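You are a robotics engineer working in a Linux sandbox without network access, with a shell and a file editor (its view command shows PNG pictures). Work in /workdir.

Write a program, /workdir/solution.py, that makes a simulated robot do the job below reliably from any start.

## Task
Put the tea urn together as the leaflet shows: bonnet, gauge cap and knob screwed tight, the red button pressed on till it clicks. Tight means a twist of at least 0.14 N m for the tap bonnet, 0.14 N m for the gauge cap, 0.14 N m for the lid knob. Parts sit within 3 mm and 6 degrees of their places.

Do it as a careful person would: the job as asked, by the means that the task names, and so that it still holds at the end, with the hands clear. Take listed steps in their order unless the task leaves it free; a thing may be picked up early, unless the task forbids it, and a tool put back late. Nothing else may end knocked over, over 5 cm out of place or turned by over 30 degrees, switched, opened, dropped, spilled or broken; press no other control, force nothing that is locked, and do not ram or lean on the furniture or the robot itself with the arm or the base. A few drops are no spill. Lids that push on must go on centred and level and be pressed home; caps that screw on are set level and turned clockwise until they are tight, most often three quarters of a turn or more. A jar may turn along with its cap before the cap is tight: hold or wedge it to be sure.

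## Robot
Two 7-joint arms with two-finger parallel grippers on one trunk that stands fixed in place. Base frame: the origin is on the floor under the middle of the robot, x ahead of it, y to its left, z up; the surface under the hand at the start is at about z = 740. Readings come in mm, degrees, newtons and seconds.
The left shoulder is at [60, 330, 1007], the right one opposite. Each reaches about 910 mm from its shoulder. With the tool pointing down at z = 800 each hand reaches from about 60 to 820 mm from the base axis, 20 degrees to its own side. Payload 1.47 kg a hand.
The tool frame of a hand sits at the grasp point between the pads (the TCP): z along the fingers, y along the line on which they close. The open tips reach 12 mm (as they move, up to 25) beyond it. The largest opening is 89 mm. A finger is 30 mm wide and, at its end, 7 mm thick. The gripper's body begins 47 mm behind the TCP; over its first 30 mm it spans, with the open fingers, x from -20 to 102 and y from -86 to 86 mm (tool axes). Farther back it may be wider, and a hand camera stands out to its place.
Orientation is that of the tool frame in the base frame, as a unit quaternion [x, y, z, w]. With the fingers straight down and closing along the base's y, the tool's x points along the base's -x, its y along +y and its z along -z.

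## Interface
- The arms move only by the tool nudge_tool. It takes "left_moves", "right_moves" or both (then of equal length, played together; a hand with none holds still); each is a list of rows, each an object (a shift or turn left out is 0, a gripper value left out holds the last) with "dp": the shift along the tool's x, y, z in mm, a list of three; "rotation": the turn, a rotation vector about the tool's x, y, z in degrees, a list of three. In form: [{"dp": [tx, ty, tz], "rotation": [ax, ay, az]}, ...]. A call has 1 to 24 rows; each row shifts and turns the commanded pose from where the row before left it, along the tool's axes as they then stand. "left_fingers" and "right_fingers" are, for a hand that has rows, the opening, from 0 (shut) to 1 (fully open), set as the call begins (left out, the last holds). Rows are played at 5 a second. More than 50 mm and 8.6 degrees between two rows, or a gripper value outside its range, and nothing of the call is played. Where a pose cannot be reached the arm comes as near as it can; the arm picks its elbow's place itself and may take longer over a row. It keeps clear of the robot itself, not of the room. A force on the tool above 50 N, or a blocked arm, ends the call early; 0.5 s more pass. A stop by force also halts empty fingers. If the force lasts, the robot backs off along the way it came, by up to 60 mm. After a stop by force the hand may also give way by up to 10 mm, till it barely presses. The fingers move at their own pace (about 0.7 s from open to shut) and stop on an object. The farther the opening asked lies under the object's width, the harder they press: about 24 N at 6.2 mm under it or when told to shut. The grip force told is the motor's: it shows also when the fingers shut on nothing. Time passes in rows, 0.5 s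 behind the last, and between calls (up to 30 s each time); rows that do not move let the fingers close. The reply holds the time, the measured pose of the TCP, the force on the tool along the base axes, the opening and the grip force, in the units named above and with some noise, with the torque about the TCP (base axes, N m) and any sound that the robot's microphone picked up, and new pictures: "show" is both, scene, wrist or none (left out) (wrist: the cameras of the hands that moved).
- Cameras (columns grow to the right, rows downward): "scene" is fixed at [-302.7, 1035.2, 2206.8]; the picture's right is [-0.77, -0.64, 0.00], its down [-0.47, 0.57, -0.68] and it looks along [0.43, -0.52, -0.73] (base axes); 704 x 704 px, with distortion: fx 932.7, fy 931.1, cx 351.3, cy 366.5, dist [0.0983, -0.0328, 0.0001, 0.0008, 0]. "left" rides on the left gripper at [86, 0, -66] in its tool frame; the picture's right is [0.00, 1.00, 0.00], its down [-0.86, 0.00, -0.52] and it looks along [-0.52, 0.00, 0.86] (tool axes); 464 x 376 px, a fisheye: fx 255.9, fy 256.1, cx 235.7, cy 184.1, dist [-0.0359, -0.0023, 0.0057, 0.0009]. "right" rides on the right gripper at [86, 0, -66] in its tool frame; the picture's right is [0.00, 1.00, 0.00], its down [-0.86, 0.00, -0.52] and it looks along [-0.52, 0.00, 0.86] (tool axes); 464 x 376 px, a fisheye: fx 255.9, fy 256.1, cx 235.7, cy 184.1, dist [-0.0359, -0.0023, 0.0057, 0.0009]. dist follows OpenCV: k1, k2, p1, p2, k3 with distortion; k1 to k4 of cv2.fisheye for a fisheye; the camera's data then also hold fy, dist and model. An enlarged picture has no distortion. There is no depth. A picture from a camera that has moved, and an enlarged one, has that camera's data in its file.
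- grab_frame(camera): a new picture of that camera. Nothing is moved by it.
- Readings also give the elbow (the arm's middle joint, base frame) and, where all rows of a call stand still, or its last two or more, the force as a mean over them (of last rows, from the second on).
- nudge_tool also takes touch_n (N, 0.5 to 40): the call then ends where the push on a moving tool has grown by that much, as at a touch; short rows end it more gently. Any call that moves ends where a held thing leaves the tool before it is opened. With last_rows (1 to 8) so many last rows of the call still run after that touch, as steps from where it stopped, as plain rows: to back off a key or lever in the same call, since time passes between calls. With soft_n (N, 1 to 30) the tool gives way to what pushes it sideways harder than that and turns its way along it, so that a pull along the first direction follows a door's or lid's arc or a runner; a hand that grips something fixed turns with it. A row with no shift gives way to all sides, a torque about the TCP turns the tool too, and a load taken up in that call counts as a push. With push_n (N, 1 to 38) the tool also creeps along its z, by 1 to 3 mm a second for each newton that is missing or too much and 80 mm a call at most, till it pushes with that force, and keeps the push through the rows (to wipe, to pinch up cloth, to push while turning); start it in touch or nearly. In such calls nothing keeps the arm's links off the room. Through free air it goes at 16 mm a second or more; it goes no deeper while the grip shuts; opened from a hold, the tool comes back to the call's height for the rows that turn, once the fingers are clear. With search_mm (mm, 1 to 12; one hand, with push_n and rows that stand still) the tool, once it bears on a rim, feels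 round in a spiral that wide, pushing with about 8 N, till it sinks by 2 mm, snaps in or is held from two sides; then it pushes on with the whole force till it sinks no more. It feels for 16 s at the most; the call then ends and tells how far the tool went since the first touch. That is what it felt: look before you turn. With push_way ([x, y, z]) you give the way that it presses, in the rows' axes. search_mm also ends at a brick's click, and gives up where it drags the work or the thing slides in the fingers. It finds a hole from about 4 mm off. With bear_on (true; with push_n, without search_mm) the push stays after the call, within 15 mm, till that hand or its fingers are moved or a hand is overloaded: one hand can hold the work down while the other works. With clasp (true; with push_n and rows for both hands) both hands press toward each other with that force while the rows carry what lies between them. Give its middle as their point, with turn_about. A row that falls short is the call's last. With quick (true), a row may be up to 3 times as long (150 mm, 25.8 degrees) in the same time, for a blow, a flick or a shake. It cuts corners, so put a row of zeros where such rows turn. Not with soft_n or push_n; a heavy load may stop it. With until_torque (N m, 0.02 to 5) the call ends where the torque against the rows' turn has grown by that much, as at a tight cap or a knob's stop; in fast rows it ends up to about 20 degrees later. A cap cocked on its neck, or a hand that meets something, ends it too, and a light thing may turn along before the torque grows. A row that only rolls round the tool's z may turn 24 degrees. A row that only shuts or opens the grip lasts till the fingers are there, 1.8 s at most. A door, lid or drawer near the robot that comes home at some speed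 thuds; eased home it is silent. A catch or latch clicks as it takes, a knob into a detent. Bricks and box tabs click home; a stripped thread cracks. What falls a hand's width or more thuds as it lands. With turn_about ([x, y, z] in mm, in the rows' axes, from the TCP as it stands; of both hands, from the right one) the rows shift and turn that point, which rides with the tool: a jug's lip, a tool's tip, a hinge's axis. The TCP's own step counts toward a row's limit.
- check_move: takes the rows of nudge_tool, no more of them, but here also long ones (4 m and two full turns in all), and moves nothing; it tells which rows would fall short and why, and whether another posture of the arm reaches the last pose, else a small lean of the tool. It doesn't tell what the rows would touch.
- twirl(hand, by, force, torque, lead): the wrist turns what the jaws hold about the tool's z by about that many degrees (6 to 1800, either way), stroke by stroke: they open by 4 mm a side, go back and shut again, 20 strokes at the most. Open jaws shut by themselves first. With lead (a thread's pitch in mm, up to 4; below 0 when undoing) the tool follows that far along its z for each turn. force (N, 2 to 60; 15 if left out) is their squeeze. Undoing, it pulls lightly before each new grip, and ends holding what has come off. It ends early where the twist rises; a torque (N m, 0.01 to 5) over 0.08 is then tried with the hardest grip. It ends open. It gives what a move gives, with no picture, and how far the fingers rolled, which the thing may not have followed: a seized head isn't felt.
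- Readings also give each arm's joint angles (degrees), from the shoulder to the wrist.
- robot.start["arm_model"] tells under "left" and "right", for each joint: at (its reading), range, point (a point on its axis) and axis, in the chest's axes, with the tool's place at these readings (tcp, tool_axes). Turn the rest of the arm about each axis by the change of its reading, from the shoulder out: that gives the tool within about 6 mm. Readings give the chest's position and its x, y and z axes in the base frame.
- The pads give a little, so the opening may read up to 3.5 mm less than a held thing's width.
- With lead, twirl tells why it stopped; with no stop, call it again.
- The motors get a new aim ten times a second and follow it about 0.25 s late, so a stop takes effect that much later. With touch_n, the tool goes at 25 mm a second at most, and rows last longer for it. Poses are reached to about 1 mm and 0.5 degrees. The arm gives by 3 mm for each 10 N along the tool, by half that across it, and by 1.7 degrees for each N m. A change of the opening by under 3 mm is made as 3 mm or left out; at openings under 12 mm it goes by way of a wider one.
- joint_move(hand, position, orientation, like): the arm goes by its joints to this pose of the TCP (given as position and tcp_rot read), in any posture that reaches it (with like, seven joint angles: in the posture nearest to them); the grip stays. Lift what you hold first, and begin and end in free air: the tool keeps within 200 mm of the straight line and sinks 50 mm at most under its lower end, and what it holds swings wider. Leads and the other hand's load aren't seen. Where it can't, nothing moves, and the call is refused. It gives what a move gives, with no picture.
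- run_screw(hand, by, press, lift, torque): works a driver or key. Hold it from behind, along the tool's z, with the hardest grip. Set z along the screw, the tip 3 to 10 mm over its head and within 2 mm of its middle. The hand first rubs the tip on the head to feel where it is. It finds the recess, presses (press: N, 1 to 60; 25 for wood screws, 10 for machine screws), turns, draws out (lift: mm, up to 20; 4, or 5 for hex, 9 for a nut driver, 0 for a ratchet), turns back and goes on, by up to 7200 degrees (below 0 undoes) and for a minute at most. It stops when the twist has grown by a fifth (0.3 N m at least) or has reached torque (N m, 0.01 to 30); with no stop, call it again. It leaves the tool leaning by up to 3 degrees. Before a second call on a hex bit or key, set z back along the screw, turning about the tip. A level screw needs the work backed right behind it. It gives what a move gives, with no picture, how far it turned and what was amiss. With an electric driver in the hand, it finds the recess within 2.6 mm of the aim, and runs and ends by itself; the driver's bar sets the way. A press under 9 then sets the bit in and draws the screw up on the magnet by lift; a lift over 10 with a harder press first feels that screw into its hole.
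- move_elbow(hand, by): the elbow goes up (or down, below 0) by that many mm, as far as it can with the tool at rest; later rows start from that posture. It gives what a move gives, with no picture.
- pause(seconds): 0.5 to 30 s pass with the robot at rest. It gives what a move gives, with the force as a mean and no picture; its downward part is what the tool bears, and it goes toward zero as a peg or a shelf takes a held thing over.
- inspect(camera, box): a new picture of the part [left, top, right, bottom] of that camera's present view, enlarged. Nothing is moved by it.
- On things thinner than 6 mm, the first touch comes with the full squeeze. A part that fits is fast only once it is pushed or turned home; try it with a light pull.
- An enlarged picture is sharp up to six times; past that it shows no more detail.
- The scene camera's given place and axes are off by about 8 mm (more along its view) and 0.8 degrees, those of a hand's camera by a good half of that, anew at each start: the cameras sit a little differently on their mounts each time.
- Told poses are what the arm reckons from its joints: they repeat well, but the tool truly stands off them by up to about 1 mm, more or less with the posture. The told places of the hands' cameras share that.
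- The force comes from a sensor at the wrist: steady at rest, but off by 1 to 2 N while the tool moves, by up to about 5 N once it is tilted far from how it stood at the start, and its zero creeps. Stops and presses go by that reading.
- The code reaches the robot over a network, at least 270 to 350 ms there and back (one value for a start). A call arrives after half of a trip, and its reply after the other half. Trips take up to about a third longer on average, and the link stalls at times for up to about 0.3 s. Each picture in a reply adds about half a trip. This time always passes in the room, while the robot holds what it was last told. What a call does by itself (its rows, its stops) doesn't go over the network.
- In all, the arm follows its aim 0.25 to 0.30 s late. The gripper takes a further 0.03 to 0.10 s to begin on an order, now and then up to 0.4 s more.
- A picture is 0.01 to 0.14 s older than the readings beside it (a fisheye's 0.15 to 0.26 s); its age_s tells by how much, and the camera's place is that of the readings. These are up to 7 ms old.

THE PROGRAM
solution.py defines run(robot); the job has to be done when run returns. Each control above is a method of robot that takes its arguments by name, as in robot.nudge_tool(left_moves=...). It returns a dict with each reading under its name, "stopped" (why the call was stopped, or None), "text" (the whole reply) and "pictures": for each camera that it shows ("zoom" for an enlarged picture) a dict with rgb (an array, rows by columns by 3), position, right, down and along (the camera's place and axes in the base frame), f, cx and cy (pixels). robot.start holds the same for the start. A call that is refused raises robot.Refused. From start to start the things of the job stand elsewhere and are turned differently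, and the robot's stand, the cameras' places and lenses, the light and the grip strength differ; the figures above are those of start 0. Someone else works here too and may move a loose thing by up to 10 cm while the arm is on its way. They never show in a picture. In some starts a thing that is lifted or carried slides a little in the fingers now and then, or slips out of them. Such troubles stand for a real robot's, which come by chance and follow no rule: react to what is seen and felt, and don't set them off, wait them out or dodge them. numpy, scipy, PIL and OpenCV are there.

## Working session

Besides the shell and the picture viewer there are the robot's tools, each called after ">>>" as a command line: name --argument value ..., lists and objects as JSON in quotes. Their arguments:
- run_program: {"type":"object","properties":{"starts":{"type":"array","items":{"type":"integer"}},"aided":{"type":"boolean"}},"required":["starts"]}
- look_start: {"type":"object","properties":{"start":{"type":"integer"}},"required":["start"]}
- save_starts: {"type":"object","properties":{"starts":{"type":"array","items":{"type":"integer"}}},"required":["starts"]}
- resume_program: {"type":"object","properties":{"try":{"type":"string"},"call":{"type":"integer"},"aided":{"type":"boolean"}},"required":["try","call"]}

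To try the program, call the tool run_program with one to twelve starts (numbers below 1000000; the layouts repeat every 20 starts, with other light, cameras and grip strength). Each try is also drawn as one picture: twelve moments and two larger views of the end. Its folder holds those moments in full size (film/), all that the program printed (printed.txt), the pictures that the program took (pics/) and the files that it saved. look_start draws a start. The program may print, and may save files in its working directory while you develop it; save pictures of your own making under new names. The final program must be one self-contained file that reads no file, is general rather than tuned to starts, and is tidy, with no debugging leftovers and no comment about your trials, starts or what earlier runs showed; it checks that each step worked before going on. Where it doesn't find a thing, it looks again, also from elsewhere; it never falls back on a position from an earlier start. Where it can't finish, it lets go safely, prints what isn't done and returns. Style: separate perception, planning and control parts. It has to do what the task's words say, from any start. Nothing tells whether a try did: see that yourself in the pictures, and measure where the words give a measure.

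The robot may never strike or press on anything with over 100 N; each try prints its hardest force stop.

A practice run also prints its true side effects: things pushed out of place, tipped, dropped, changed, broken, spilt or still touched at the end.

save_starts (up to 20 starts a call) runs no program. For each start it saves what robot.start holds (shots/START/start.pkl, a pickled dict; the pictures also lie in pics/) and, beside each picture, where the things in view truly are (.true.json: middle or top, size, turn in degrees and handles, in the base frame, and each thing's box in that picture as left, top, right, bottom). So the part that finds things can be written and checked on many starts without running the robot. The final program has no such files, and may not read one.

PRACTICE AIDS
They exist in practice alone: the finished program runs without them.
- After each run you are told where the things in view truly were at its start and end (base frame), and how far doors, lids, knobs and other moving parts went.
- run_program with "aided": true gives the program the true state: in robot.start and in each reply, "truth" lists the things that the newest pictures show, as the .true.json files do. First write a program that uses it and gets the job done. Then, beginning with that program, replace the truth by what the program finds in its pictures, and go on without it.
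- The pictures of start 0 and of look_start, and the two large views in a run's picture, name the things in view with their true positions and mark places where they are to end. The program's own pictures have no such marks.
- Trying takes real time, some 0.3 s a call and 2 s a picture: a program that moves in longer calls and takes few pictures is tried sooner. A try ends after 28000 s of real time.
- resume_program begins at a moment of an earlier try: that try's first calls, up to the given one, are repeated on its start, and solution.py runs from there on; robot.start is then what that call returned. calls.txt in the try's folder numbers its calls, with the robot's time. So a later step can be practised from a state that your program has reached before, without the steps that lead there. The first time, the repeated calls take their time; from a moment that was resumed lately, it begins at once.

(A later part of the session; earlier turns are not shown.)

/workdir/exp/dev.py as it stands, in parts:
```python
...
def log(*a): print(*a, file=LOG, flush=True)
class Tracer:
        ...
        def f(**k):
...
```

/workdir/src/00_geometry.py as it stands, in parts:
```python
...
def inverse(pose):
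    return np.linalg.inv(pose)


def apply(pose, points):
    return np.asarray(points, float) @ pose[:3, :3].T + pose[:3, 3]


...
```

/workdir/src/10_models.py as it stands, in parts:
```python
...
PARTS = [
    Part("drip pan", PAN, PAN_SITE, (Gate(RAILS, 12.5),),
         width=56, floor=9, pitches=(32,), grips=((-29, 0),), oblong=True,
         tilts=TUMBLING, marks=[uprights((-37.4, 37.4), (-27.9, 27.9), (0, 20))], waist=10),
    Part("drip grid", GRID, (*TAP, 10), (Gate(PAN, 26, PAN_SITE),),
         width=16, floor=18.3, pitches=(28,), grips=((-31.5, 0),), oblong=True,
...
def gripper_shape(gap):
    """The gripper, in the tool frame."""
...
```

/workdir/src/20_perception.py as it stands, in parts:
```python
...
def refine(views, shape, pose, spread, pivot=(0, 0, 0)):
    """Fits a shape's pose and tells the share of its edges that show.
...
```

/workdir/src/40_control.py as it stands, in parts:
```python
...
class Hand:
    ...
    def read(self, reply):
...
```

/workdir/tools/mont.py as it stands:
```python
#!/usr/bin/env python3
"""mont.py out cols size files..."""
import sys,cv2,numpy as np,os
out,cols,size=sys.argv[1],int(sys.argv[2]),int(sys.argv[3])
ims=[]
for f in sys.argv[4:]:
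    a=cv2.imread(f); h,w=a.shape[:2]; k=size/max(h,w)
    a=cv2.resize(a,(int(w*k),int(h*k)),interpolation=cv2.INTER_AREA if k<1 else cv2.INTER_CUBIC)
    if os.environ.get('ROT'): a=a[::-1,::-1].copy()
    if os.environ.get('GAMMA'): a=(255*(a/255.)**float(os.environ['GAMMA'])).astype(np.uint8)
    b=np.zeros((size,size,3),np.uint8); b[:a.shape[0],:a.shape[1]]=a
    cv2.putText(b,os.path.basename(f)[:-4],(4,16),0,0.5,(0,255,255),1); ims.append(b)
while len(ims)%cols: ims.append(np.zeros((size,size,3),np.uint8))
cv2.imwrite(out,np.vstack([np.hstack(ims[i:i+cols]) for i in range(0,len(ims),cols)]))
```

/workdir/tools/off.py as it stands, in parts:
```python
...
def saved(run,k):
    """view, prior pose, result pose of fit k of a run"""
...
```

```bash
cd /workdir; free -m; ls runs/023_start48 | head -30; tail -5 runs/023_start48/printed.txt; tail -8 runs/023_start48/log.txt | cut -c1-220; tail -3 runs/023_start48/calls.txt | cut -c1-300; ls runs/023_start42 | grep -v "^fit_" ; cat tools/lg.sh
```

```text
               total        used        free      shared  buff/cache   available
Mem:            3984         373        2873          13         974        3611
Swap:              0           0           0
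calls.txt
film
film.png
log.txt
pics
printed.txt
solution.py
spot tap plunger 0.56 [268.  225.5]
spot gauge tube 0.82 [ 563.5 -197.5]
spot pump stem 0.65 [607.  47.]
spot leaf basket 0.81 [410.5 263. ]
spot white filter disc 0.71 [325.  429.5]
spot water spreader 0.65 [503.5 410. ]
spot sealing ring 0.88 [ 301. -370.]
spot urn lid 0.64 [ 365.5 -140.5]
67 100.3 s joint_move
68 101.6 s pause
69 101.9 s grab_frame
calls.txt
film
film.png
log.txt
pics
printed.txt
solution.py
state_071_drip_pan.b64
state_071_surveyed.b64
state_092_drip_grid.b64
state_118_tap_plunger.b64
state_136_tap_spring.b64
state_154_tap_bonnet.b64
state_233_red_tap_button.b64
state_256_gauge_tube.b64
state_283_gauge_cap.b64
state_334_pump_stem.b64
state_364_leaf_basket.b64
state_380_white_filter_disc.b64
state_399_water_spreader.b64
state_417_sealing_ring.b64
state_434_urn_lid.b64
state_452_lid_knob.b64
state_499_end.b64
#!/bin/bash
# lg.sh run [from to]: short log
d=$(ls -d /workdir/runs/$1* | head -1)
if [ -z "$2" ]; then grep -vE '^#[0-9]+ [0-9]+s .*[0-9] *$|^#[0-9]+ (inspect|grab)|^   cam' $d/log.txt | cut -c1-210 | tr -s ' '
else awk -v a=$2 -v b=$3 '/^#[0-9]+/{n=substr($1,2)+0} n>=a&&n<=b' $d/log.txt | cut -c1-230 | tr -s ' '; fi
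```

```bash
cd /workdir; dmesg 2>/dev/null | tail -5; cat /sys/fs/cgroup/memory.events 2>/dev/null; cat /sys/fs/cgroup/memory.peak 2>/dev/null; cat runs/023_start48/printed.txt | head; cat tools/surv.py; grep -h "cpu" runs/023_start42/log.txt | head -20
```

```text
exec(open('/workdir/tools/off.py').read())
CAMR=np.array([[0,1,0],[-.857,0,-.515],[-.515,0,.857]]).T; CAMR=Rotation.from_matrix(CAMR).as_matrix()
CAMERA_PLACE=np.array([86.,0,-66])
def truth(s):
    T={}
    for c in ('scene','left','right'):
        for t in json.load(open(f'/workdir/shots/{s%20}/pics/000_{c}.true.json'))['things']: T[t['name']]=t
    return T
def loadview(f,gap=88.8):
    c=load(f); C=shift(*c['position']); C[:3,:3]=Rotation.from_matrix(np.stack([c[k] for k in ('right','down','along')],1)).as_matrix()
    M=shift(*CAMERA_PLACE); M[:3,:3]=CAMR; tool=C@inverse(M)
    v=View(c,c['position'],np.eye(4),[(gripper_shape(gap),tool)]); v.file=f; return v
def runviews(d):
    return {s:[loadview(f[:-5]) for f in sorted(glob.glob(f'{d}/pics/*_{s}.json'))[1:9]] for s in ('left','right')}
import zlib,base64
def state(d): return pickle.loads(zlib.decompress(base64.b64decode(open(sorted(glob.glob(d+'/state_*'))[0]).read())))
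def surveyed(d,n=6):
    st=state(d); V=[]
    for side in ('right','left'):
        for f in sorted(glob.glob(f'{d}/pics/*_{side}.json'))[1:1+n]:
            v=loadview(f[:-5]); v.pose=v.told@st['hands'][side][0]; v.blockers.append((URN,st['urn'])); V.append(v)
    return st,V
=== state 71 surveyed cpu 26
=== state 71 drip pan cpu 26
=== state 92 drip grid cpu 36
=== state 118 tap plunger cpu 38
=== state 136 tap spring cpu 41
=== state 154 tap bonnet cpu 42
=== state 233 red tap button cpu 45
=== state 256 gauge tube cpu 47
=== state 283 gauge cap cpu 50
=== state 334 pump stem cpu 53
=== state 364 leaf basket cpu 56
=== state 380 white filter disc cpu 58
=== state 399 water spreader cpu 60
=== state 417 sealing ring cpu 62
=== state 434 urn lid cpu 65
=== state 452 lid knob cpu 67
=== state 499 end cpu 71
```

```bash
cd /workdir; for s in 41; do tools/lg.sh 023_start$s | grep -vE "^ (fit|lying|calfit)|^spot|TEXT" | cut -c1-200 | head -90; done
```

```text
cal [ 2.53 -0.38 -0.71] [-0.3 -0.46 -0.46] [609.95 -49.54 740. ] 0.21161308572698354 0.8713947534561157
cal [1.42 0.2 6.64] [0.41 0.15 0.03] [610.03 -49.75 740. ] -0.08368810735795434 0.8754774332046509
=== state 71 surveyed cpu 24
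=== state 71 drip pan cpu 24
plan drip pan left pitch 32 -> 32 yaw -84 -> 0 risk 5 cost 26 tilt 0 final
 gap 56.2 23.8 [0.1 0.2 0.8]
#95 162s joint l 0 p [ 676.5 432.4 1068.3] yaw -85.3 f [-0.1 -0.3 0.6] m [0.08 0. 0.01] gap 0.0 18.8 STOP (left hand): the held thing left the tool; the commanded pose is now the measured one
TROUBLE drip pan the left arm was stopped: stopped (left hand): the held thing left the tool; the commanded pose is now the measured one
=== state 140 surveyed cpu 37
search drip pan [array([676., 434., 740.])] [array([677.5 , 439.25, 740. ])]
 found drip pan [677.52 434.66 750.58] tilt 0 low 0.6 sup 1.00
plan drip pan left pitch 32 -> 32 yaw -87 -> 0 risk 5 cost 26 tilt 0 final
 gap 56.2 24.5 [ 0.2 -0.3 0.4]
 inhand drip pan 0.88 0.92 [-0.1 0.39 0.24] [ 0.56 -0.25 0.12]
 held [440.25 -49.54 805.65] tilt 0.5
#178 339s nudge l 16 {'touch_n': 3.5} p [431. -49.5 780.4] yaw 0.2 f [-0.2 -0.3 0.8] m [ 0.08 -0.09 0.06] gap 56.2 23.6 STOP in row 14 (left hand): touch; 's line, as far along as the tool got
#179 341s nudge l 6 {'touch_n': 3.5} p [431. -49.7 780.3] yaw 0.2 f [ 0.2 -0.1 1. ] m [ 0.07 -0.08 0.04] gap 56.2 23.8 STOP in row 4 (left hand): touch; 's line, as far along as the tool got
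 gate 12.5 (0, 0) True [461.88 -49.48 6.71] [ 0.2 -0.1 1. ]
#180 345s nudge l 17 {'touch_n': 3.5} p [442.1 -49. 780.4] yaw 0.2 f [-0.9 -0.6 0. ] m [ 0.06 -0.07 0.04] gap 56.2 23.5 STOP in row 16 (left hand): touch; 's line, as far along as the tool got
#181 347s nudge l 5 {'touch_n': 3.5} p [442.1 -48.9 780.5] yaw 0.2 f [-1.1 -0.4 0.1] m [ 0.05 -0.04 0.03] gap 56.2 24.2 STOP in row 4 (left hand): touch; 's line, as far along as the tool got
 slid True [3.07 0.65 0.79] [-1.1 -0.4 0.1]
CHECK drip pan [-0.9 0.63 0.41] 0.86
=== state 186 drip grid cpu 52
plan drip grid left pitch 28 -> 28 yaw 120 -> 0 risk 4 cost 23 tilt 0 final
 gap 15.8 23.7 [ 0.3 0.1 -0.2]
 inhand drip grid 0.66 0.83 [-0.64 0.46 0.75] [0.38 0.05 0.23]
 held [438.82 -49.08 808.35] tilt 0.3
 gate 26.0 (0, 0) False [471.97 -49.19 20.02] [-0.2 -0.2 -0.3]
#203 394s nudge l 16 {'touch_n': 3.5} p [432.7 -49.8 796.9] yaw 0.2 f [-0.4 -0.1 0.5] m [0.02 0. 0.02] gap 15.8 24.0 STOP in row 13 (left hand): touch; 's line, as far along as the tool got
#204 396s nudge l 7 {'touch_n': 3.5} p [432.8 -49.8 796.9] yaw 0.2 f [-0.4 -0.2 1.1] m [0.08 0. 0.04] gap 15.8 24.2 STOP in row 4 (left hand): touch; 's line, as far along as the tool got
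 hinged [465.5 -49.87 10.71] [-0.4 -0.2 1.1]
#205 400s nudge l 14 {'touch_n': 3.5} p [439.6 -49.5 797.6] yaw 0.2 f [-1. -0.5 -0.1] m [0.04 0.03 0. ] gap 15.8 24.1 STOP in row 12 (left hand): touch; 's line, as far along as the tool got
#206 401s nudge l 7 {'touch_n': 3.5} p [439.6 -49.3 797.8] yaw 0.2 f [-1.1 -0.7 -0.3] m [0.07 0. 0.02] gap 15.8 24.0 STOP in row 4 (left hand): touch; 's line, as far along as the tool got
 slid True [ 2.52 -0.04 1.61] [-1.1 -0.7 -0.3]
CHECK drip grid [-0.48 0.2 -0.23] 0.82
=== state 211 tap plunger cpu 54
plan tap plunger left pitch 10 -> 10 yaw -180 -> 25 risk 2 cost 11 tilt 0 final
 gap 7.9 24.0 [ 0.2 -0.3 0. ]
#220 429s joint l 0 p [ 493.6 168.2 1098. ] yaw 100.9 f [-2. -4.3 0.2] m [ 0.39 -0.22 -0.04] gap 0.0 19.3 STOP (left hand): the held thing left the tool; the commanded pose is now the measured one
TROUBLE tap plunger the left arm was stopped: stopped (left hand): the held thing left the tool; the commanded pose is now the measured one
=== state 266 surveyed cpu 56
search tap plunger [] [array([455.95, 293.15, 740. ]), array([ 448. , -602.5, 740. ])]
 found tap plunger [457.45 295.31 747.07] tilt 97 low 0.1 sup 0.97
plan tap plunger left pitch 62 -> 35 yaw 111 -> 90 risk 13 cost 31 tilt 97 ('to', array([360., 0., 740.]), 0)
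 gap 7.9 23.4 [-0.1 -0.4 0.7]
#291 570s joint l 0 p [ 439.4 238.4 1067.2] yaw 106.6 f [ 0.2 -7.3 -1. ] m [ 0.4 0.02 -0.04] gap 0.0 18.3 STOP (left hand): the held thing left the tool; the commanded pose is now the measured one
TROUBLE tap plunger the left arm was stopped: stopped (left hand): the held thing left the tool; the commanded pose is now the measured one
=== state 338 surveyed cpu 63
search tap plunger [] []
=== state 382 surveyed cpu 78
search tap plunger [array([ 362.5, -262. , 740. ])] [array([ 752.64, -720.17, 740. ]), array([ 613., -724., 740.]), array([ 362.5, -260.5, 740. ]), array([912.25, -4.75, 740. ]), array([ 907.21, -460.
 found tap plunger [ 740.32 -707.12 746.47] tilt 93 low -0.9 sup 0.70
 found tap plunger [ 350.28 -273.55 748.14] tilt 102 low -0.5 sup 0.55
 found tap plunger [ 663.1 -727.33 748.54] tilt 96 low 1.8 sup 0.44
 found tap plunger [ 349.41 -249.62 747.93] tilt 100 low 0.1 sup 0.52
=== state 508 surveyed cpu 148
search tap plunger [] [array([866.5 , -15.25, 740. ]), array([ 745.84, -724.63, 740. ]), array([ 596.71, -709.11, 740. ]), array([ 543.56, -505.71, 740. ]), array([ 549.25, -649. , 740. ]), array([ 53
 found tap plunger [ 740.89 -706.7 747.19] tilt 94 low 0.0 sup 0.68
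 found tap plunger [ 587.71 -712.06 750.21] tilt 101 low 1.7 sup 0.41
Traceback (most recent call last):
 File "solution.py", line 2286, in run
 if part not in job.room.fitted: job.work_on(part)
 ~~~~~~~~~~~^^^^^^
 File "solution.py", line 2257, in new
 try: return old(self, *a, **k)
 ~~~^^^^^^^^^^^^^^^
 File "solution.py", line 2134, in work_on
 self.search(part)
 ~~~~~~~~~~~^^^^^^
 File "solution.py", line 1937, in search
 raise Impasse(f"the {part.name} is not to be seen on the table")
<run_path>.Impasse: the tap plunger is not to be seen on the table

=== state 572 end cpu 161
```

```bash
cd /workdir; cat > tools/sumry.py <<'EOF'
import sys,re,glob
for d in sorted(glob.glob(f'/workdir/runs/{sys.argv[1]}_start*')):
    L=open(d+'/log.txt').read().splitlines(); out=[]; cur=''; 
    chk=[];tw=[];last=None;gates={}
    for l in L:
        if l.startswith('=== state'): cur=' '.join(l.split()[3:-2]) if 'surveyed' not in l else cur
        if l.startswith('   step'): last=l.split()[3]
        if l.startswith('   gate') and '(0, 0)' not in l: gates[cur]=gates.get(cur,0)+1
        if l.startswith('   searched'): gates[cur+'*']=gates.get(cur+'*',0)+1
        if l.startswith('   pressed') : out.append('P'+l.split()[1]+('s' if 'snap' in l else ''))
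        if l.startswith('CHECK'):
            v=[float(x) for x in re.findall(r'-?\d+\.\d*',l)]
            if last: tw.append(last); last=None
            if max(map(abs,v[:3]))>1.9 or v[3]<0.5: chk.append('%s(%.1f %.1f %.1f s%.2f)'%(cur.split()[-1],*v))
    print(d[-2:],'tw',*tw,*out,'| pecks',*[f'{k.split()[-1]}:{v}' for k,v in gates.items()],'| chk',*chk)
EOF
python3 tools/sumry.py 023
```

```text
40 tw 0.253 0.212 0.239 P16s | pecks spring:2 | chk bonnet(-2.0 -0.0 1.5 s0.70) button(-2.1 -0.1 0.6 s0.96)
41 tw | pecks | chk
42 tw 0.240 0.244 0.210 P16s | pecks bonnet*:1 | chk grid(-0.2 2.1 -0.0 s0.86) bonnet(-2.0 -0.3 1.4 s0.74)
43 tw 0.212 0.230 0.217 P16s | pecks cap*:1 | chk button(-2.0 0.7 0.5 s0.98)
44 tw 0.287 0.215 0.240 P16s | pecks | chk
45 tw 0.221 0.223 0.221 P16s | pecks spring:11 | chk
46 tw 0.215 0.223 0.243 P16s | pecks bonnet*:1 cap*:1 knob*:1 | chk cap(0.7 -2.1 -0.2 s0.93) knob(-0.3 -0.4 2.2 s0.83)
47 tw 0.238 0.357 0.217 P16s | pecks knob*:1 | chk grid(0.1 2.4 -0.7 s0.85)
48 tw | pecks | chk
49 tw 0.222 0.212 0.221 P16s | pecks spring:2 | chk
50 tw 0.251 0.229 0.254 P16s P8 | pecks cap*:1 | chk
51 tw 0.230 0.233 0.231 P16s | pecks grid:3 cap*:1 lid:5 knob*:1 | chk button(-2.1 0.7 0.5 s0.98) ring(-0.1 -1.7 -0.3 s0.49) knob(-0.2 1.7 2.2 s0.83)
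```

```bash
cd /workdir; for s in 40 43 44 47 49 50; do echo "--- $s"; grep -B7 -A0 TROUBLE runs/023_start$s/log.txt | grep -v TEXT| cut -c1-200 | tr -s ' '; grep -E "^search|found" runs/023_start$s/log.txt | cut -c1-200; done
```

```text
--- 40
#321 661s pause r 0 {'seconds': 0.5} p [ 747.9 -432.6 943.7] yaw 164.9 f [ 0.2 -0.6 0.1] m [ 0.09 0.04 -0.03] gap 49.6 0.2 
#322 662s nudge r 1 {'right_fingers': 0.56} p [ 747.9 -432.7 913.3] yaw 164.9 f [-0.2 -0.5 -0.3] m [ 0.08 -0.02 -0.03] gap 49.6 0.1 
#323 664s nudge r 1 {'right_fingers': 0.56} p [ 748. -433. 882.8] yaw 164.9 f [ 0.2 -0.5 -0.5] m [ 0.07 0.04 -0.02] gap 49.6 0.0 
#324 665s nudge r 1 {'right_fingers': 0.56} p [ 748.1 -432.8 853.6] yaw 164.9 f [ 0.1 -0.7 -0.2] m [ 0.11 0.02 -0.02] gap 49.6 0.0 
#325 666s nudge r 1 {'right_fingers': 0.56} p [ 747.6 -433. 824.4] yaw 164.9 f [ 0.1 -0.2 -0.5] m [ 0.02 0.04 -0.02] gap 49.6 0.0 
#326 grab_frame right 
 fit 45 at [ 745.26 -433.95 740. ] d [-2.74 -0.95 0. ] [0. 0. 0.] sup 0.13
TROUBLE gauge cap the gauge cap is not where it was seen
#269 joint_move REFUSED it found no way there; nothing moved
search gauge cap [array([ 691., -418.,  740.])] [array([ 691.75, -424.75,  740.  ]), array([286.  ,  -6.25, 740.  ])]
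   found gauge cap [ 690.81 -418.34  754.23] tilt 0 low 0.3 sup 0.99
--- 43
#71 116s joint l 0 p [ 407. 398.6 1053.9] yaw 162.0 f [0.2 0. 0.4] m [-0.02 0. 0.01] gap 88.8 0.1 
#72 118s nudge l 5 {'left_fingers': 0.86} p [407. 398.8 835.5] yaw 162.0 f [0.7 0.1 0. ] m [-0.03 0.08 0.02] gap 75.9 0.1 
#73 grab_frame left 
 fit 1 at [376.6 410.62 740. ] d [ 1.52 -1.74 0. ] [ 0. 0. -2.42] sup 0.82
#74 125s nudge l 15 {'touch_n': 4.0} p [404.9 399.9 774.1] yaw 159.8 f [0.4 0. 0.5] m [-0.02 0.01 0.02] gap 75.9 0.0 
#75 128s nudge l 1 {'left_fingers': 0.0} p [405.8 399.8 775.2] yaw 159.8 f [0.6 0.1 4.6] m [-0.02 0.08 0.03] gap 0.0 17.8 
 gap 0.0 17.8 [0.6 0.1 4.6]
TROUBLE drip pan the fingers don't hold the drip pan: they stand at 0.0 mm
#76 129s nudge l 1 {'left_fingers': 0.11} p [404.8 399.2 775.3] yaw 159.6 f [ 0.5 -0.4 4. ] m [-0.08 0.13 0.07] gap 10.0 0.8 
plan drip pan left pitch 32 -> 32 yaw 160 -> 0 risk 3 cost 23 tilt 0 final
#77 132s nudge l 7 p [ 404.2 399.7 1063.6] yaw 159.6 f [0.1 0.3 0. ] m [-0.04 0.02 0.03] gap 10.0 0.1 
#78 135s nudge l 6 {'left_fingers': 0.86} p [405.5 399.9 835. ] yaw 159.7 f [0.1 0.1 0.6] m [-0.04 -0.02 0.01] gap 75.9 0.1 
#79 grab_frame left 
 fit 2 at [375.55 402.5 740. ] d [-1.85 7.97 0. ] [0. 0. 2.84] sup 0.22
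TROUBLE drip pan the drip pan is not where it was seen
search drip pan [array([337., 392., 740.])] [array([332.87, 395.91, 740.  ]), array([ 620.5, -757. ,  740. ]), array([ 700. , -758.5,  740. ])]
   found drip pan [336.61 394.09 750.24] tilt 0 low 0.2 sup 0.97
#235 joint_move REFUSED it found no way there; nothing moved
--- 44
 fit 34 at [319.09 0.74 925.47] d [-0.85 0. 0.97] [0. 0.08 0. ] sup 0.35
 fit 35 at [319.07 0.79 925.45] d [-0.03 0.04 -0.02] [0.04 0.04 0. ] sup 0.21
 inhand red tap button 0.24 0.21 [-0.88 0.04 0.95] [ 0.04 0.13 -0. ]
 held [319.91 0.57 931.5 ] tilt 0.3
#255 527s nudge r 5 {'touch_n': 4.0} p [320.2 1. 959.2] yaw -10.3 f [0.2 0.3 0.1] m [-0.05 0.04 0. ] gap 22.0 28.4 
 pull False 189.2016370510371 [0.2 0.3 0.1]
#256 529s nudge r 5 {'touch_n': 4.0} p [319.4 0.5 954.2] yaw -10.3 f [0.2 0. 0.3] m [0.01 0.05 0. ] gap 22.0 28.1 
TROUBLE red tap button the red tap button doesn't sit in the fingers as it was taken
--
 fit 38 at [319.29 0.72 924.98] d [-1.62 0. 1.18] [0. 2.04 0. ] sup 0.47
 fit 39 at [319.3 0.88 924.86] d [-0.01 0.16 -0.11] [ 0.11 -0.14 0. ] sup 0.24
 inhand red tap button 0.25 0.24 [-1.64 0.16 1.07] [ 0.11 1.9 -0. ]
 held [320.86 0.45 930.8 ] tilt 0.3
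#277 574s nudge r 5 {'touch_n': 4.0} p [320.2 0.6 959.3] yaw -9.8 f [0.3 0.2 0. ] m [-0.02 0.05 -0.01] gap 22.0 28.3 
 pull False 189.20352370626165 [0.3 0.2 0. ]
#278 577s nudge r 5 {'touch_n': 4.0} p [320. 0.5 954.2] yaw -9.8 f [0.4 0.1 0. ] m [-0.01 0.06 -0.01] gap 22.0 27.8 
TROUBLE red tap button the red tap button doesn't sit in the fingers as it was taken
--- 47
#391 878s nudge l 16 {'touch_n': 4.0} p [416.7 320.9 781.7] yaw 179.9 f [-0.3 0.2 0. ] m [-0.02 -0.05 0. ] gap 38.0 0.0 
#392 880s nudge l 1 {'left_fingers': 0.0} p [416.7 320.9 781.9] yaw 179.9 f [-0.1 0.5 0.2] m [-0.05 -0.03 0. ] gap 17.9 22.9 
 gap 17.9 22.9 [-0.1 0.5 0.2]
#393 882s nudge l 5 p [416.1 321.1 848.2] yaw 179.9 f [-0.3 0.1 0. ] m [ 0. -0.05 0. ] gap 17.9 23.3 
#394 884s nudge l 6 p [ 415.9 321.2 1081.8] yaw 179.9 f [-0.5 0. -0.3] m [ 0.01 -0.09 -0.01] gap 17.9 22.7 
#395 886s joint l 0 p [ 453.1 149.6 1090.1] yaw 157.6 f [ 0. -3. -2.] m [ 0.22 0.04 -0.06] gap 0.0 18.5 STOP (left hand): the held thing left the tool; the commanded pose is now the measured one
TROUBLE white filter disc the left arm was stopped: stopped (left hand): the held thing left the tool; the commanded pose is now the measured one
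--
 fit 90 at [ 463.6 -47.93 1032.74] d [-5.23 -0. -9.24] [-0. 2.68 0. ] sup 0.32
 fit 91 at [ 463.54 -47.97 1032.61] d [ 0.08 -0.02 -0.12] [-0.05 0.04 0. ] sup 0.33
 inhand lid knob 0.11 0.33 [-5.16 -0.02 -9.36] [-0.05 2.72 0. ]
 held [ 463.2 -48.3 1043.6] tilt 2.5
#543 1203s nudge r 5 {'touch_n': 4.0} p [ 459.6 -50.7 1075.4] yaw -139.9 f [-1.1 -1. 0. ] m [ 0.14 -0.18 -0.01] gap 34.7 20.7 
 pull False 297.91389863052905 [-1.1 -1. 0. ]
#544 1205s nudge r 5 {'touch_n': 4.0} p [ 459.5 -50.6 1070.1] yaw -139.9 f [-0.9 -0.8 0. ] m [ 0.12 -0.14 -0.01] gap 34.7 20.2 
TROUBLE lid knob the lid knob has slid in the fingers
search white filter disc [array([464.5, 197. , 740. ])] [array([465.98, 211.95, 740.  ]), array([ 866.5, -668.5,  740. ]), array([ 589.75, -718.75,  740.  ])]
   found white filter disc [464.58 196.27 759.08] tilt 3 low 0.6 sup 0.95
--- 49
 fit 35 at [319.02 0.9 924.18] d [-1.53 0. 1.28] [-0. 0.13 0. ] sup 0.47
 fit 36 at [319.01 0.97 924.21] d [-0.02 0.06 0.03] [0.05 0.03 0. ] sup 0.21
 inhand red tap button 0.21 0.21 [-1.55 0.06 1.31] [ 0.05 0.16 -0. ]
 held [320.54 0.64 929.9 ] tilt 0.2
#287 585s nudge r 5 {'touch_n': 4.0} p [320. 0.8 959.5] yaw -10.1 f [ 0.1 0.3 -0.3] m [-0.04 0. -0.01] gap 21.8 28.4 
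 pull False 187.79815461937505 [ 0.1 0.3 -0.3]
#288 587s nudge r 5 {'touch_n': 4.0} p [320. 0.8 954.5] yaw -10.3 f [ 0.4 0.4 -0.1] m [-0.05 0.06 -0.02] gap 21.8 27.7 
TROUBLE red tap button the red tap button doesn't sit in the fingers as it was taken
--- 50
#267 537s joint r 0 p [ 514.4 -268.3 1050.1] yaw -150.1 f [ 0.3 0.9 -0.3] m [-0.13 0.05 0.04] gap 88.8 0.1 
#268 539s nudge r 6 {'right_fingers': 0.47} p [ 514.8 -269.5 809.9] yaw -150.1 f [0.1 1. 0.2] m [-0.14 0.01 0.03] gap 41.6 0.1 
#269 grab_frame right 
 fit 32 at [ 516.55 -270.88 740. ] d [ 2.55 -1.38 0. ] [0. 0. 0.] sup 1.00
#270 543s nudge r 10 {'touch_n': 4.0} p [ 516.1 -271.1 770.2] yaw -150.1 f [ 0.4 0.6 -0.1] m [-0.08 0.06 0.03] gap 41.6 0.1 
#271 545s nudge r 1 {'right_fingers': 0.0} p [ 516.9 -270.7 770.6] yaw -150.1 f [ 0.4 0.9 -0.3] m [-0.13 0.07 0.03] gap 0.0 21.5 
 gap 0.0 21.5 [ 0.4 0.9 -0.3]
TROUBLE red tap button the fingers don't hold the red tap button: they stand at 0.0 mm
#272 546s nudge r 1 {'right_fingers': 0.11} p [ 516.9 -270.7 770.6] yaw -150.1 f [ 0.5 0.6 -0.4] m [-0.1 0.08 0.03] gap 10.1 0.0 
plan red tap button right pitch 10 -> 10 yaw -150 -> -10 risk 3 cost 10 tilt 0 final
#273 549s nudge r 7 p [ 516.6 -271.2 1061.5] yaw -150.0 f [ 0.7 0.4 -0.8] m [-0.07 0.12 0.01] gap 10.1 0.0 
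#274 552s nudge r 6 {'right_fingers': 0.47} p [ 517.7 -270.7 809.8] yaw -150.1 f [0.7 0.6 0.2] m [-0.1 0.09 0.02] gap 42.0 0.1 
#275 grab_frame right 
 fit 33 at [ 516.86 -271.09 740. ] d [ 0.31 -0.21 0. ] [0. 0. 0.] sup 0.05
TROUBLE red tap button the red tap button is not where it was seen
search red tap button [array([ 529., -325.,  740.])] [array([ 529.75, -326.5 ,  740.  ]), array([ 435.25, -711.25,  740.  ]), array([ 588.25, -754.  ,  740.  ]), array([ 542.5, -715. ,  740. ])]
   found red tap button [ 529.37 -325.51  746.82] tilt 0 low -0.2 sup 0.99
```

```bash
cd /workdir; grep -h "inhand" runs/023_start*/log.txt | awk '{n=$2" "$3; if($2=="red"||$2=="white") {a=$5;b=$6} else {a=$4;b=$5}; r[n]=r[n]" "a"/"b} END{for(k in r) print k":"r[k]}'; python3 tools/mont.py view/a.png 3 460 runs/023_start44/fit_*_33.jpg runs/023_start44/fit_*_35.jpg runs/023_start49/fit_*_34.jpg runs/023_start49/fit_*_36.jpg runs/023_start47/fit_*_89.jpg runs/023_start47/fit_*_91.jpg
```

```text
tap bonnet: 0.77/0.39 0.74/0.82 0.88/0.89 0.58/0.53 0.83/0.78 0.41/0.43 0.88/0.83 0.89/0.85 0.90/0.89 0.90/0.81
urn lid: 0.84/0.85 0.90/0.90 0.87/0.85 0.79/0.86 0.83/0.83 0.78/0.74 0.89/0.89 0.86/0.87 0.85/0.82 0.83/0.86
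tap spring: 0.44/0.60 0.74/0.92 0.60/0.58 0.56/0.67 0.47/0.72 0.30/0.32 0.64/0.61 0.19/0.44 0.51/0.64 0.63/0.64
tap plunger: 0.87/0.88 0.91/0.90 0.87/0.82 0.85/0.91 0.65/0.64 0.90/0.89 0.85/0.90 0.88/0.84 0.74/0.67 0.65/0.67
lid knob: 0.51/0.61 0.33/0.52 0.47/0.55 0.36/0.53 0.48/0.79 0.19/0.51 0.11/0.33 0.40/0.60 0.54/0.56 0.44/0.47 0.23/0.49
white filter: 0.62/0.81 0.86/0.86 0.83/0.82 0.85/0.87 0.85/0.86 0.83/0.83 0.88/0.90 0.88/0.89 0.90/0.89 0.62/0.89
gauge tube: 0.70/0.60 0.73/0.79 0.75/0.71 0.73/0.72 0.81/0.81 0.81/0.80 0.83/0.78 0.66/0.58 0.43/0.54 0.71/0.74
gauge cap: 0.45/0.31 0.81/0.76 0.59/0.58 0.49/0.38 0.82/0.84 0.52/0.50 0.73/0.71 0.69/0.56 0.70/0.44 0.41/0.67
leaf basket: 0.85/0.87 0.91/0.91 0.93/0.93 0.95/0.78 0.86/0.92 0.86/0.88 0.90/0.91 0.78/0.71 0.89/0.90 0.89/0.89
drip grid: 0.55/0.85 0.66/0.83 0.73/0.87 0.64/0.85 0.84/0.83 0.75/0.60 0.69/0.86 0.79/0.77 0.85/0.87 0.61/0.87 0.68/0.91
pump stem: 0.85/0.89 0.96/0.97 0.98/0.99 0.95/0.95 0.80/0.85 0.91/0.92 0.97/0.96 0.95/0.95 0.90/0.92 0.86/0.86
red tap: 0.70/0.65 0.64/0.69 0.46/0.34 0.24/0.21 0.25/0.24 0.24/0.43 0.69/0.65 0.31/0.40 0.47/0.52 0.21/0.21 0.29/0.33 0.15/0.36 0.26/0.26
sealing ring: 0.85/0.85 0.72/0.71 0.79/0.80 0.67/0.66 0.90/0.89 0.77/0.76 0.71/0.67 0.75/0.73 0.78/0.80 0.44/0.52
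drip pan: 0.90/0.83 0.88/0.92 0.91/0.89 0.83/0.80 0.84/0.87 0.84/0.76 0.72/0.78 0.79/0.81 0.69/0.78 0.82/0.78 0.84/0.86
water spreader: 0.89/0.93 0.96/0.96 0.97/0.97 0.93/0.93 0.95/0.95 0.91/0.91 0.95/0.95 0.95/0.94 0.97/0.97 0.90/0.92
```

View /workdir/view/a.png

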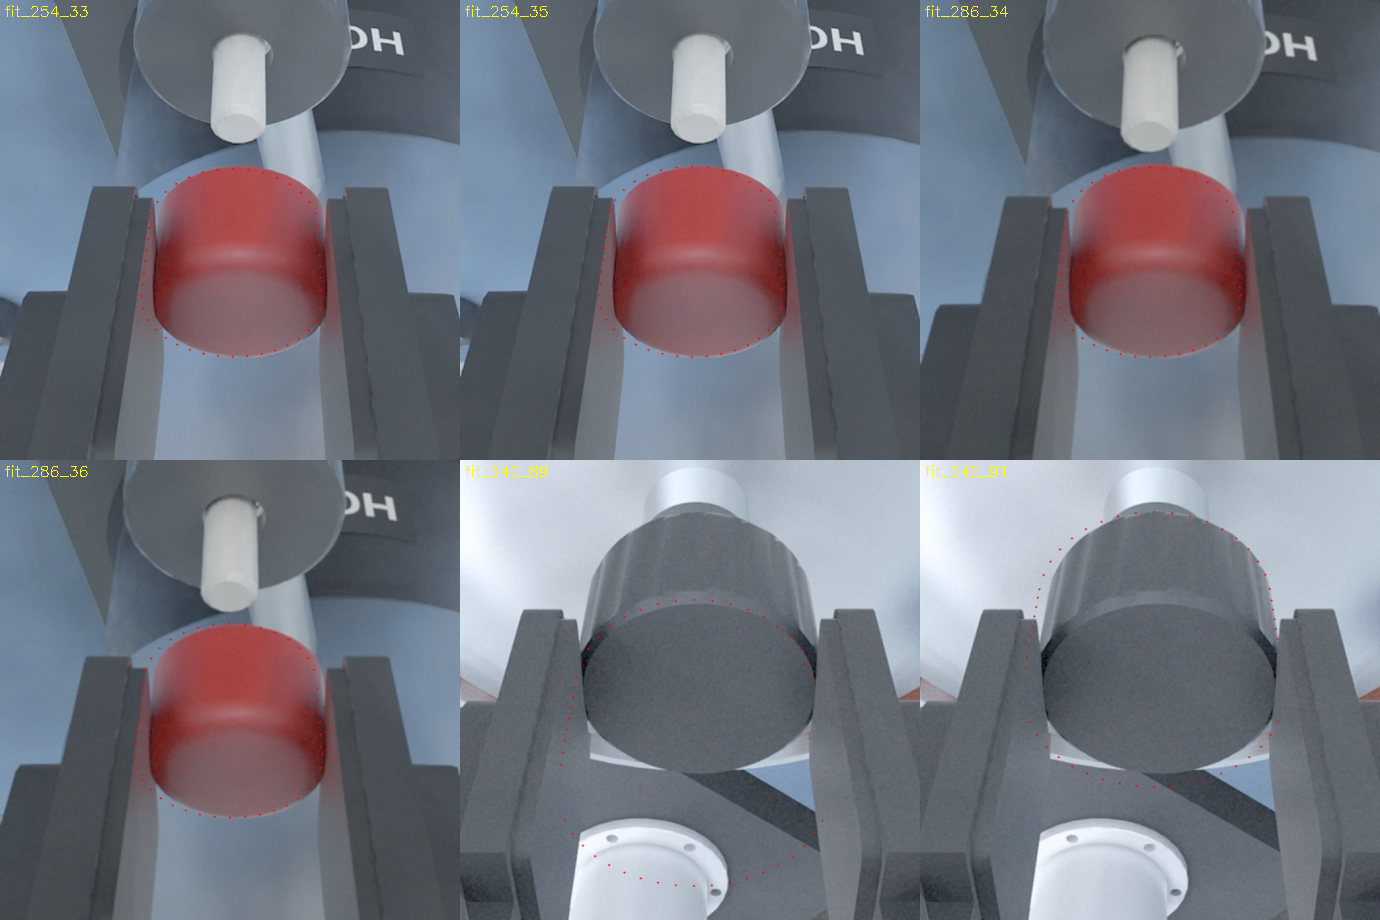

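```bash
cd /workdir; ls runs/023_start44/pics | tail -12; ls runs/023_start44/pics | wc -l; grep -c -E "^#[0-9]+ (inspect|grab)" runs/023_start44/log.txt; cat tools/off.py; cat tools/common.py; ls tools; grep -h "^cal" runs/023_start4[49]/log.txt
```

```text
511_right.json
511_right.png
519_zoom.json
519_zoom.png
528_zoom.json
528_zoom.png
532_right.json
532_right.png
540_zoom.json
540_zoom.png
576_zoom.json
576_zoom.png
148
71
import sys; sys.path.insert(0,'/workdir/tools')
from common import *
import time
for f in sorted(glob.glob('/workdir/src/[0-3]*.py')): exec(open(f).read())
np.set_printoptions(precision=2,suppress=True,linewidth=170)
def saved(run,k):
    """view, prior pose, result pose of fit k of a run"""
    d=glob.glob(f'/workdir/runs/{run}*')[0]; f=glob.glob(f'{d}/fit_*_{k}.pkl')[0]
    vs,pose,out,spread=pickle.load(open(f,'rb')); s=vs[0]
    for j in sorted(glob.glob(f'{d}/pics/*.json')):
        c=json.load(open(j))
        if 'f' in c and abs(c['f']-s['focal'][0])<.01 and abs(c['cx']-s['centre'][0])<.01 and norm(np.array(c['position'])-s['told'][:3,3])<4: break
    else: raise Exception('no pic')
    tool=s['blockers'][0]; v=View(load(j[:-5]),s['told'][:3,3],inverse(s['told'])@s['pose']); v.pose=s['pose']; v.tool=tool; v.file=j
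    return v,pose,out
def overlay(items,out='/workdir/view/a.png',cols=4,k=1.0):
    ims=[]
    for v,sh,po in items:
        im=cv2.resize(np.sqrt(v.rgb[:,:,::-1]*255.).astype(np.uint8),None,fx=k,fy=k)
        for u in v.project(apply(po,v.edge_points(sh,po)[:,:3])): cv2.circle(im,tuple((((u+.5)*k-.5)*16).astype(int)),12,(0,0,255) if v.rgb[...,0].mean()<v.rgb[...,2].mean() else (0,255,0),-1,16,4)
        n=int(464*k); b=np.zeros((n,n,3),np.uint8); b[:im.shape[0],:im.shape[1]]=im[:n,:n]; ims.append(b)
    while len(ims)%cols: ims.append(ims[0]*0)
    cv2.imwrite(out,np.vstack([np.hstack(ims[i:i+cols]) for i in range(0,len(ims),cols)]))
def dims(name,make,d0,groups,prior=3.,reaches=(12,8,6,4,3,2,2,1.5,1.5)):
    """groups: list of (view,pose); each has free x,y"""
    keys=list(d0); d=dict(d0); P=[p for _,p in groups]
    for reach in reaches:
        O=[];J=[];W=[]
        for gi,(v,_) in enumerate(groups):
            eye=apply(inverse(P[gi]),place_of(v.pose)); sh=make(**d); rows=sh.outline(eye)
            ok=v.inside(v.project(apply(P[gi],rows[:,:3])))&~sh.hides(rows[:,:3],eye)
            for b,w in v.blockers: ok&=~b.hides(apply(inverse(w)@P[gi],rows[:,:3]),apply(inverse(w),place_of(v.pose)))
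            pr=lambda r,po:v.project(apply(po,r))/v.grain
            u=pr(rows[ok,:3],P[gi]); n=unit(pr(rows[ok,:3]+.1*rows[ok,3:],P[gi])-u)[:,::-1]*(1,-1)
            o,s=v.nearest_edges(u*v.grain,n,reach); j=np.zeros((len(u),len(keys)+2*len(groups)))
            for i,k in enumerate(keys):
                for e in (1e-3,-1e-3):
                    r2=make(**{**d,k:d[k]+e}).outline(eye)
                    if len(r2)==len(rows): break
                j[:,i]=np.clip(((pr(r2[ok,:3],P[gi])-u)*n).sum(1)/e,-30,30)
            for i,dl in enumerate((shift(x=.01),shift(y=.01))): j[:,len(keys)+2*gi+i]=((pr(rows[ok,:3],P[gi]@dl)-u)*n).sum(1)/.01
            O.append(o);J.append(j);W.append(np.clip(s/3-.6,0,1))
        O,J,W=np.concatenate(O),np.vstack(J),np.concatenate(W); st=np.zeros(J.shape[1])
        for _ in range(6):
            m=O-J@st; w=W/(1+(m/(.25*reach))**2)**2; st=np.linalg.solve(J.T@(J*w[:,None])+np.eye(len(st))*prior,J.T@(w*O))
        for i,k in enumerate(keys): d[k]+=st[i]
        for gi in range(len(groups)): s=st[len(keys)+2*gi:]; P[gi]=P[gi]@shift(s[0],s[1])
    print(name,' '.join('%s=%.2f'%kv for kv in d.items()),'sup %.2f'%np.mean(W*(abs(m)<.9)),[place_of(p) for p in P])
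    return [(v,make(**d),p) for (v,_),p in zip(groups,P)]
def log(*a): pass
import json,cv2,numpy as np,glob,pickle,sys
sys.path.insert(0,'/workdir/exp')
def load(f):
    f=f[:-4] if f.endswith('.png') else f
    c=json.load(open(f+'.json'))
    for k in ('position','right','down','along','dist'):
        if k in c: c[k]=np.array(c[k],float)
    c['rgb']=cv2.imread(f+'.png')[:,:,::-1].copy(); c['file']=f
    return c
common.py
cover.py
dev.sh
dims.py
dims2.py
drops.py
fcheck.py
final.py
ftest.py
ftest2.py
lg.sh
m1.py
m2.py
mk.sh
mock.py
mockall.sh
mont.py
off.py
plantest.py
sub.py
sumry.py
surv.py
survey.py
t_change.py
t_lying.py
t_right.py
cal [2.67 0.26 2.26] [ 0.53 -0.53  0.05] [460.45  -0.11 740.  ] -0.14140256738771315 0.8884268999099731
cal [ 1.83 -4.36  1.51] [-0.16 -0.05  0.06] [459.48   0.01 740.  ] 0.20081410395959337 0.8993724584579468
cal [2.62 0.31 4.11] [ 0.37 -0.44  0.12] [460.17  -0.16 740.  ] -0.18429300065520543 0.8400817513465881
cal [ 3.85 -4.56  3.93] [-0.16 -0.43  0.01] [460.22  -0.21 740.  ] -0.07651565668287123 0.8881860971450806
```

```bash
cd /workdir; cat > tools/inhand.py <<'EOF'
exec(open('/workdir/tools/off.py').read())
import re
BY={p.name:p for p in PARTS}
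def events(run):
    d=glob.glob(f'/workdir/runs/{run}*')[0]; L=open(d+'/log.txt').read().splitlines(); out=[]
    for i,l in enumerate(L):
        if l.startswith('#') and ' gap ' in l: gap=float(l.split(' gap ')[1].split()[0])
        if l.startswith('#') and 'inspect' in l: side=l.split()[2]
        if l.startswith('   inhand'):
            name=[n for n in BY if n in l][0]; k=int(L[i-3].split()[1])
            v,pose,_=saved(run,k); v.blockers=[(gripper_shape(gap),v.tool)]
            gates=[]
            for j in range(i+1,i+3):
                if L[j].startswith('   fit'): gates.append(saved(run,int(L[j].split()[1]))[1:])
            out.append(dict(part=BY[name],side=side,view=v,pose=pose,gap=gap,k=k,gates=gates,run=run))
    return out
if __name__=='__main__':
    E=[]
    for s in (40,42,43,44,45,46,47,49,50,51):
        ev=events(f'023_start{s}'); E+=ev
        for side in ('left','right'):
            o=[]
            for e in ev:
                if e['side']!=side: continue
                v,p=e['view'],e['part']; pads=apply(inverse(e['pose'])@v.tool,(0,0,15))
                a,sup=refine([v],p.shape,e['pose'],(1.5,1.2,1.5,0.7,1,0),pads)
                d=inverse(v.tool)[:3,:3]@(apply(a,pads)-apply(e['pose'],pads)); o.append('%s %.1f,%.1f,%.1f(%.2f)'%(p.name.split()[-1][:4],*d,sup))
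            print(s,side[0],' '.join(o))
    for e in E: e['view'].blurs={}
    pickle.dump([(e['run'],e['k']) for e in E],open('/tmp/ih.pkl','wb'))
EOF
python3 tools/inhand.py
```

```text
40 l pan -1.7,0.2,1.0(0.80) grid -1.2,0.4,-0.0(0.76) plun -0.5,0.3,0.2(0.89) butt -0.2,0.3,-0.2(0.76) stem -0.0,-0.5,-1.2(0.92) bask -1.8,0.3,-0.5(0.84) disc -0.4,0.2,-1.4(0.82) spre -0.8,0.1,-0.9(0.93)
40 r spri -0.4,0.8,0.4(0.58) bonn -0.7,0.9,-0.2(0.88) tube -0.6,0.9,-1.0(0.77) cap -0.9,0.9,-0.7(0.90) ring 1.9,0.2,-0.5(0.85) lid -0.4,0.6,-0.5(0.91) knob 0.1,0.9,-0.8(0.76)
42 l pan -1.0,0.0,-0.3(0.89) grid -0.6,0.0,-0.7(0.89) plun -1.4,-0.0,-0.2(0.85) stem 0.2,-0.1,-0.5(0.97) bask -0.4,-0.3,-0.4(0.93) disc -0.4,-0.2,-0.7(0.87) spre -0.7,-0.2,-0.9(0.97)
42 r spri -0.2,0.5,-0.7(0.92) bonn -0.6,0.6,-0.7(0.85) butt -0.5,0.5,-0.5(0.71) tube 0.6,0.0,-0.2(0.72) cap -1.6,0.7,-0.4(0.85) ring 0.3,0.7,-0.3(0.75) lid -1.4,0.5,-0.2(0.87) knob -0.6,0.8,-1.0(0.85)
43 l pan -1.5,0.5,0.2(0.87) grid -1.0,0.1,-0.1(0.82) plun -0.3,0.4,0.2(0.87) bask -0.4,-0.1,-0.3(0.93) spre -0.7,0.3,-0.6(0.98)
43 r spri -1.4,1.0,-0.8(0.62) bonn -0.8,0.8,-0.1(0.94) butt 0.2,0.8,-0.6(0.81) tube 0.4,0.6,-0.6(0.80) cap -0.7,0.7,-0.1(0.76) stem -0.1,0.5,-0.8(0.97) disc -0.1,0.6,-0.5(0.82) ring 2.4,0.3,-0.5(0.80) lid -1.1,1.0,-0.1(0.92) knob -1.3,0.7,-0.9(0.84)
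44 l pan -1.5,0.3,0.8(0.79) grid -0.7,0.4,-0.2(0.82) plun -0.9,0.9,0.2(0.77) stem 1.0,0.7,-0.1(0.94) bask 2.0,0.2,-0.4(0.96) disc -0.5,0.4,-0.5(0.85) spre -0.7,0.8,-0.6(0.96)
44 r spri 0.2,1.5,0.8(0.50) bonn -0.3,1.1,-0.4(0.86) butt 0.3,1.1,-0.5(0.83) butt 0.3,1.1,-0.1(0.92) butt -0.7,1.1,-0.2(0.81) tube 0.0,1.0,-0.2(0.80) cap -0.6,1.0,-0.1(0.79) ring -0.5,1.2,-0.7(0.75) lid -1.1,1.0,-0.5(0.92) knob -0.1,1.0,-0.8(0.83)
45 l pan -1.1,0.5,0.8(0.82) grid 0.5,0.6,-0.5(0.74) plun -1.1,0.7,0.0(0.83) butt 0.6,0.6,-0.5(0.77) stem -0.1,1.0,-0.6(0.95) bask 1.8,0.2,-0.9(0.97) disc -1.0,0.5,-0.5(0.90) spre -0.2,0.6,-0.5(0.95)
45 r spri 0.0,0.3,0.4(0.59) bonn 0.1,0.7,-0.4(0.84) tube 0.0,0.1,0.1(0.84) cap -0.6,0.4,-0.4(0.88) ring -1.7,-0.1,-0.4(0.89) lid -0.7,0.4,-0.4(0.83) knob 0.9,0.3,-0.8(0.80)
46 l pan -1.2,0.5,-0.4(0.85) grid -0.0,-0.0,-0.9(0.62) plun -1.5,0.4,-0.3(0.92) stem 0.1,0.0,-1.0(0.90) bask -1.1,0.1,-0.5(0.89) disc -0.9,0.1,-0.5(0.83) spre -0.7,-0.1,-0.7(0.90)
46 r spri -1.2,0.8,-0.2(0.73) bonn -0.3,1.3,-1.1(0.83) butt -0.3,1.3,-0.6(0.89) tube 0.1,0.7,-0.4(0.83) cap -0.9,0.8,-0.5(0.69) ring -0.9,0.4,-0.7(0.77) lid -0.8,1.2,-0.3(0.93) knob 0.1,1.2,-0.9(0.83)
47 l pan -2.2,0.4,1.4(0.78) grid -1.1,-0.1,-0.2(0.76) plun -0.8,0.2,0.3(0.87) bonn 1.1,0.1,-0.4(0.87) stem 0.5,0.3,0.2(0.94) disc -0.2,0.1,-0.6(0.90) spre -0.7,0.1,-0.5(0.95)
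47 r spri -0.4,0.7,-0.3(0.70) butt 0.9,0.6,-0.6(0.87) tube 0.4,0.7,0.1(0.83) cap -0.9,0.7,-0.2(0.82) bask -1.4,0.7,-0.5(0.91) ring 1.7,1.0,-0.2(0.77) lid 0.0,0.5,-0.0(0.93) knob 1.0,1.7,1.7(0.26) knob 0.0,0.7,-1.3(0.87)
49 l pan -1.4,0.9,1.2(0.77) grid -1.2,1.1,0.4(0.87) plun -0.8,0.6,0.2(0.80) bonn -0.2,0.6,-0.3(0.83) stem -0.4,0.6,-0.8(0.94) bask -0.5,0.1,1.3(0.75) disc -0.6,0.4,-0.6(0.90) spre -0.8,0.5,-0.6(0.97)
49 r spri 0.4,0.7,1.1(0.62) butt 0.1,1.0,-0.3(0.81) butt 0.1,1.0,-0.4(0.78) tube -0.1,0.7,-1.3(0.75) cap -0.7,0.3,-0.1(0.72) ring 0.3,0.7,-0.5(0.79) lid -1.0,0.5,-0.5(0.91) knob 0.2,0.7,-0.7(0.80)
50 l pan -1.3,0.4,0.4(0.83) grid -0.4,-0.3,-0.1(0.59) plun -1.0,-0.0,-0.1(0.77) spri -0.7,0.0,-0.6(0.65) bonn -0.8,-0.1,-0.4(0.87) stem 0.7,-0.1,1.8(0.92) bask -0.5,-0.5,-0.5(0.92) disc -1.2,-0.1,-0.6(0.90) spre -0.2,-0.2,-0.5(0.97)
50 r butt -0.3,1.2,-0.6(0.78) tube -0.5,1.2,0.4(0.78) cap -0.7,0.7,-0.2(0.73) ring -0.2,0.3,-0.4(0.80) lid -0.6,0.8,-0.4(0.91) knob -0.5,0.9,-1.2(0.89)
51 l pan -2.4,0.0,1.9(0.85) grid -0.9,-0.4,-0.2(0.74) stem 0.0,-0.4,-0.8(0.85) bask -0.5,-0.8,1.7(0.76) disc -1.3,-0.5,2.0(0.89) spre -1.2,-0.3,-0.4(0.90)
51 r plun -0.9,0.9,0.5(0.92) spri 0.7,0.6,0.7(0.65) bonn -0.3,0.5,-0.4(0.80) butt -0.3,0.9,-0.3(0.84) tube 0.3,0.6,-1.3(0.79) cap -0.7,0.8,0.5(0.85) ring 1.2,0.7,1.5(0.77) lid -0.4,0.9,0.3(0.86) knob 0.3,0.8,1.7(0.85)
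```

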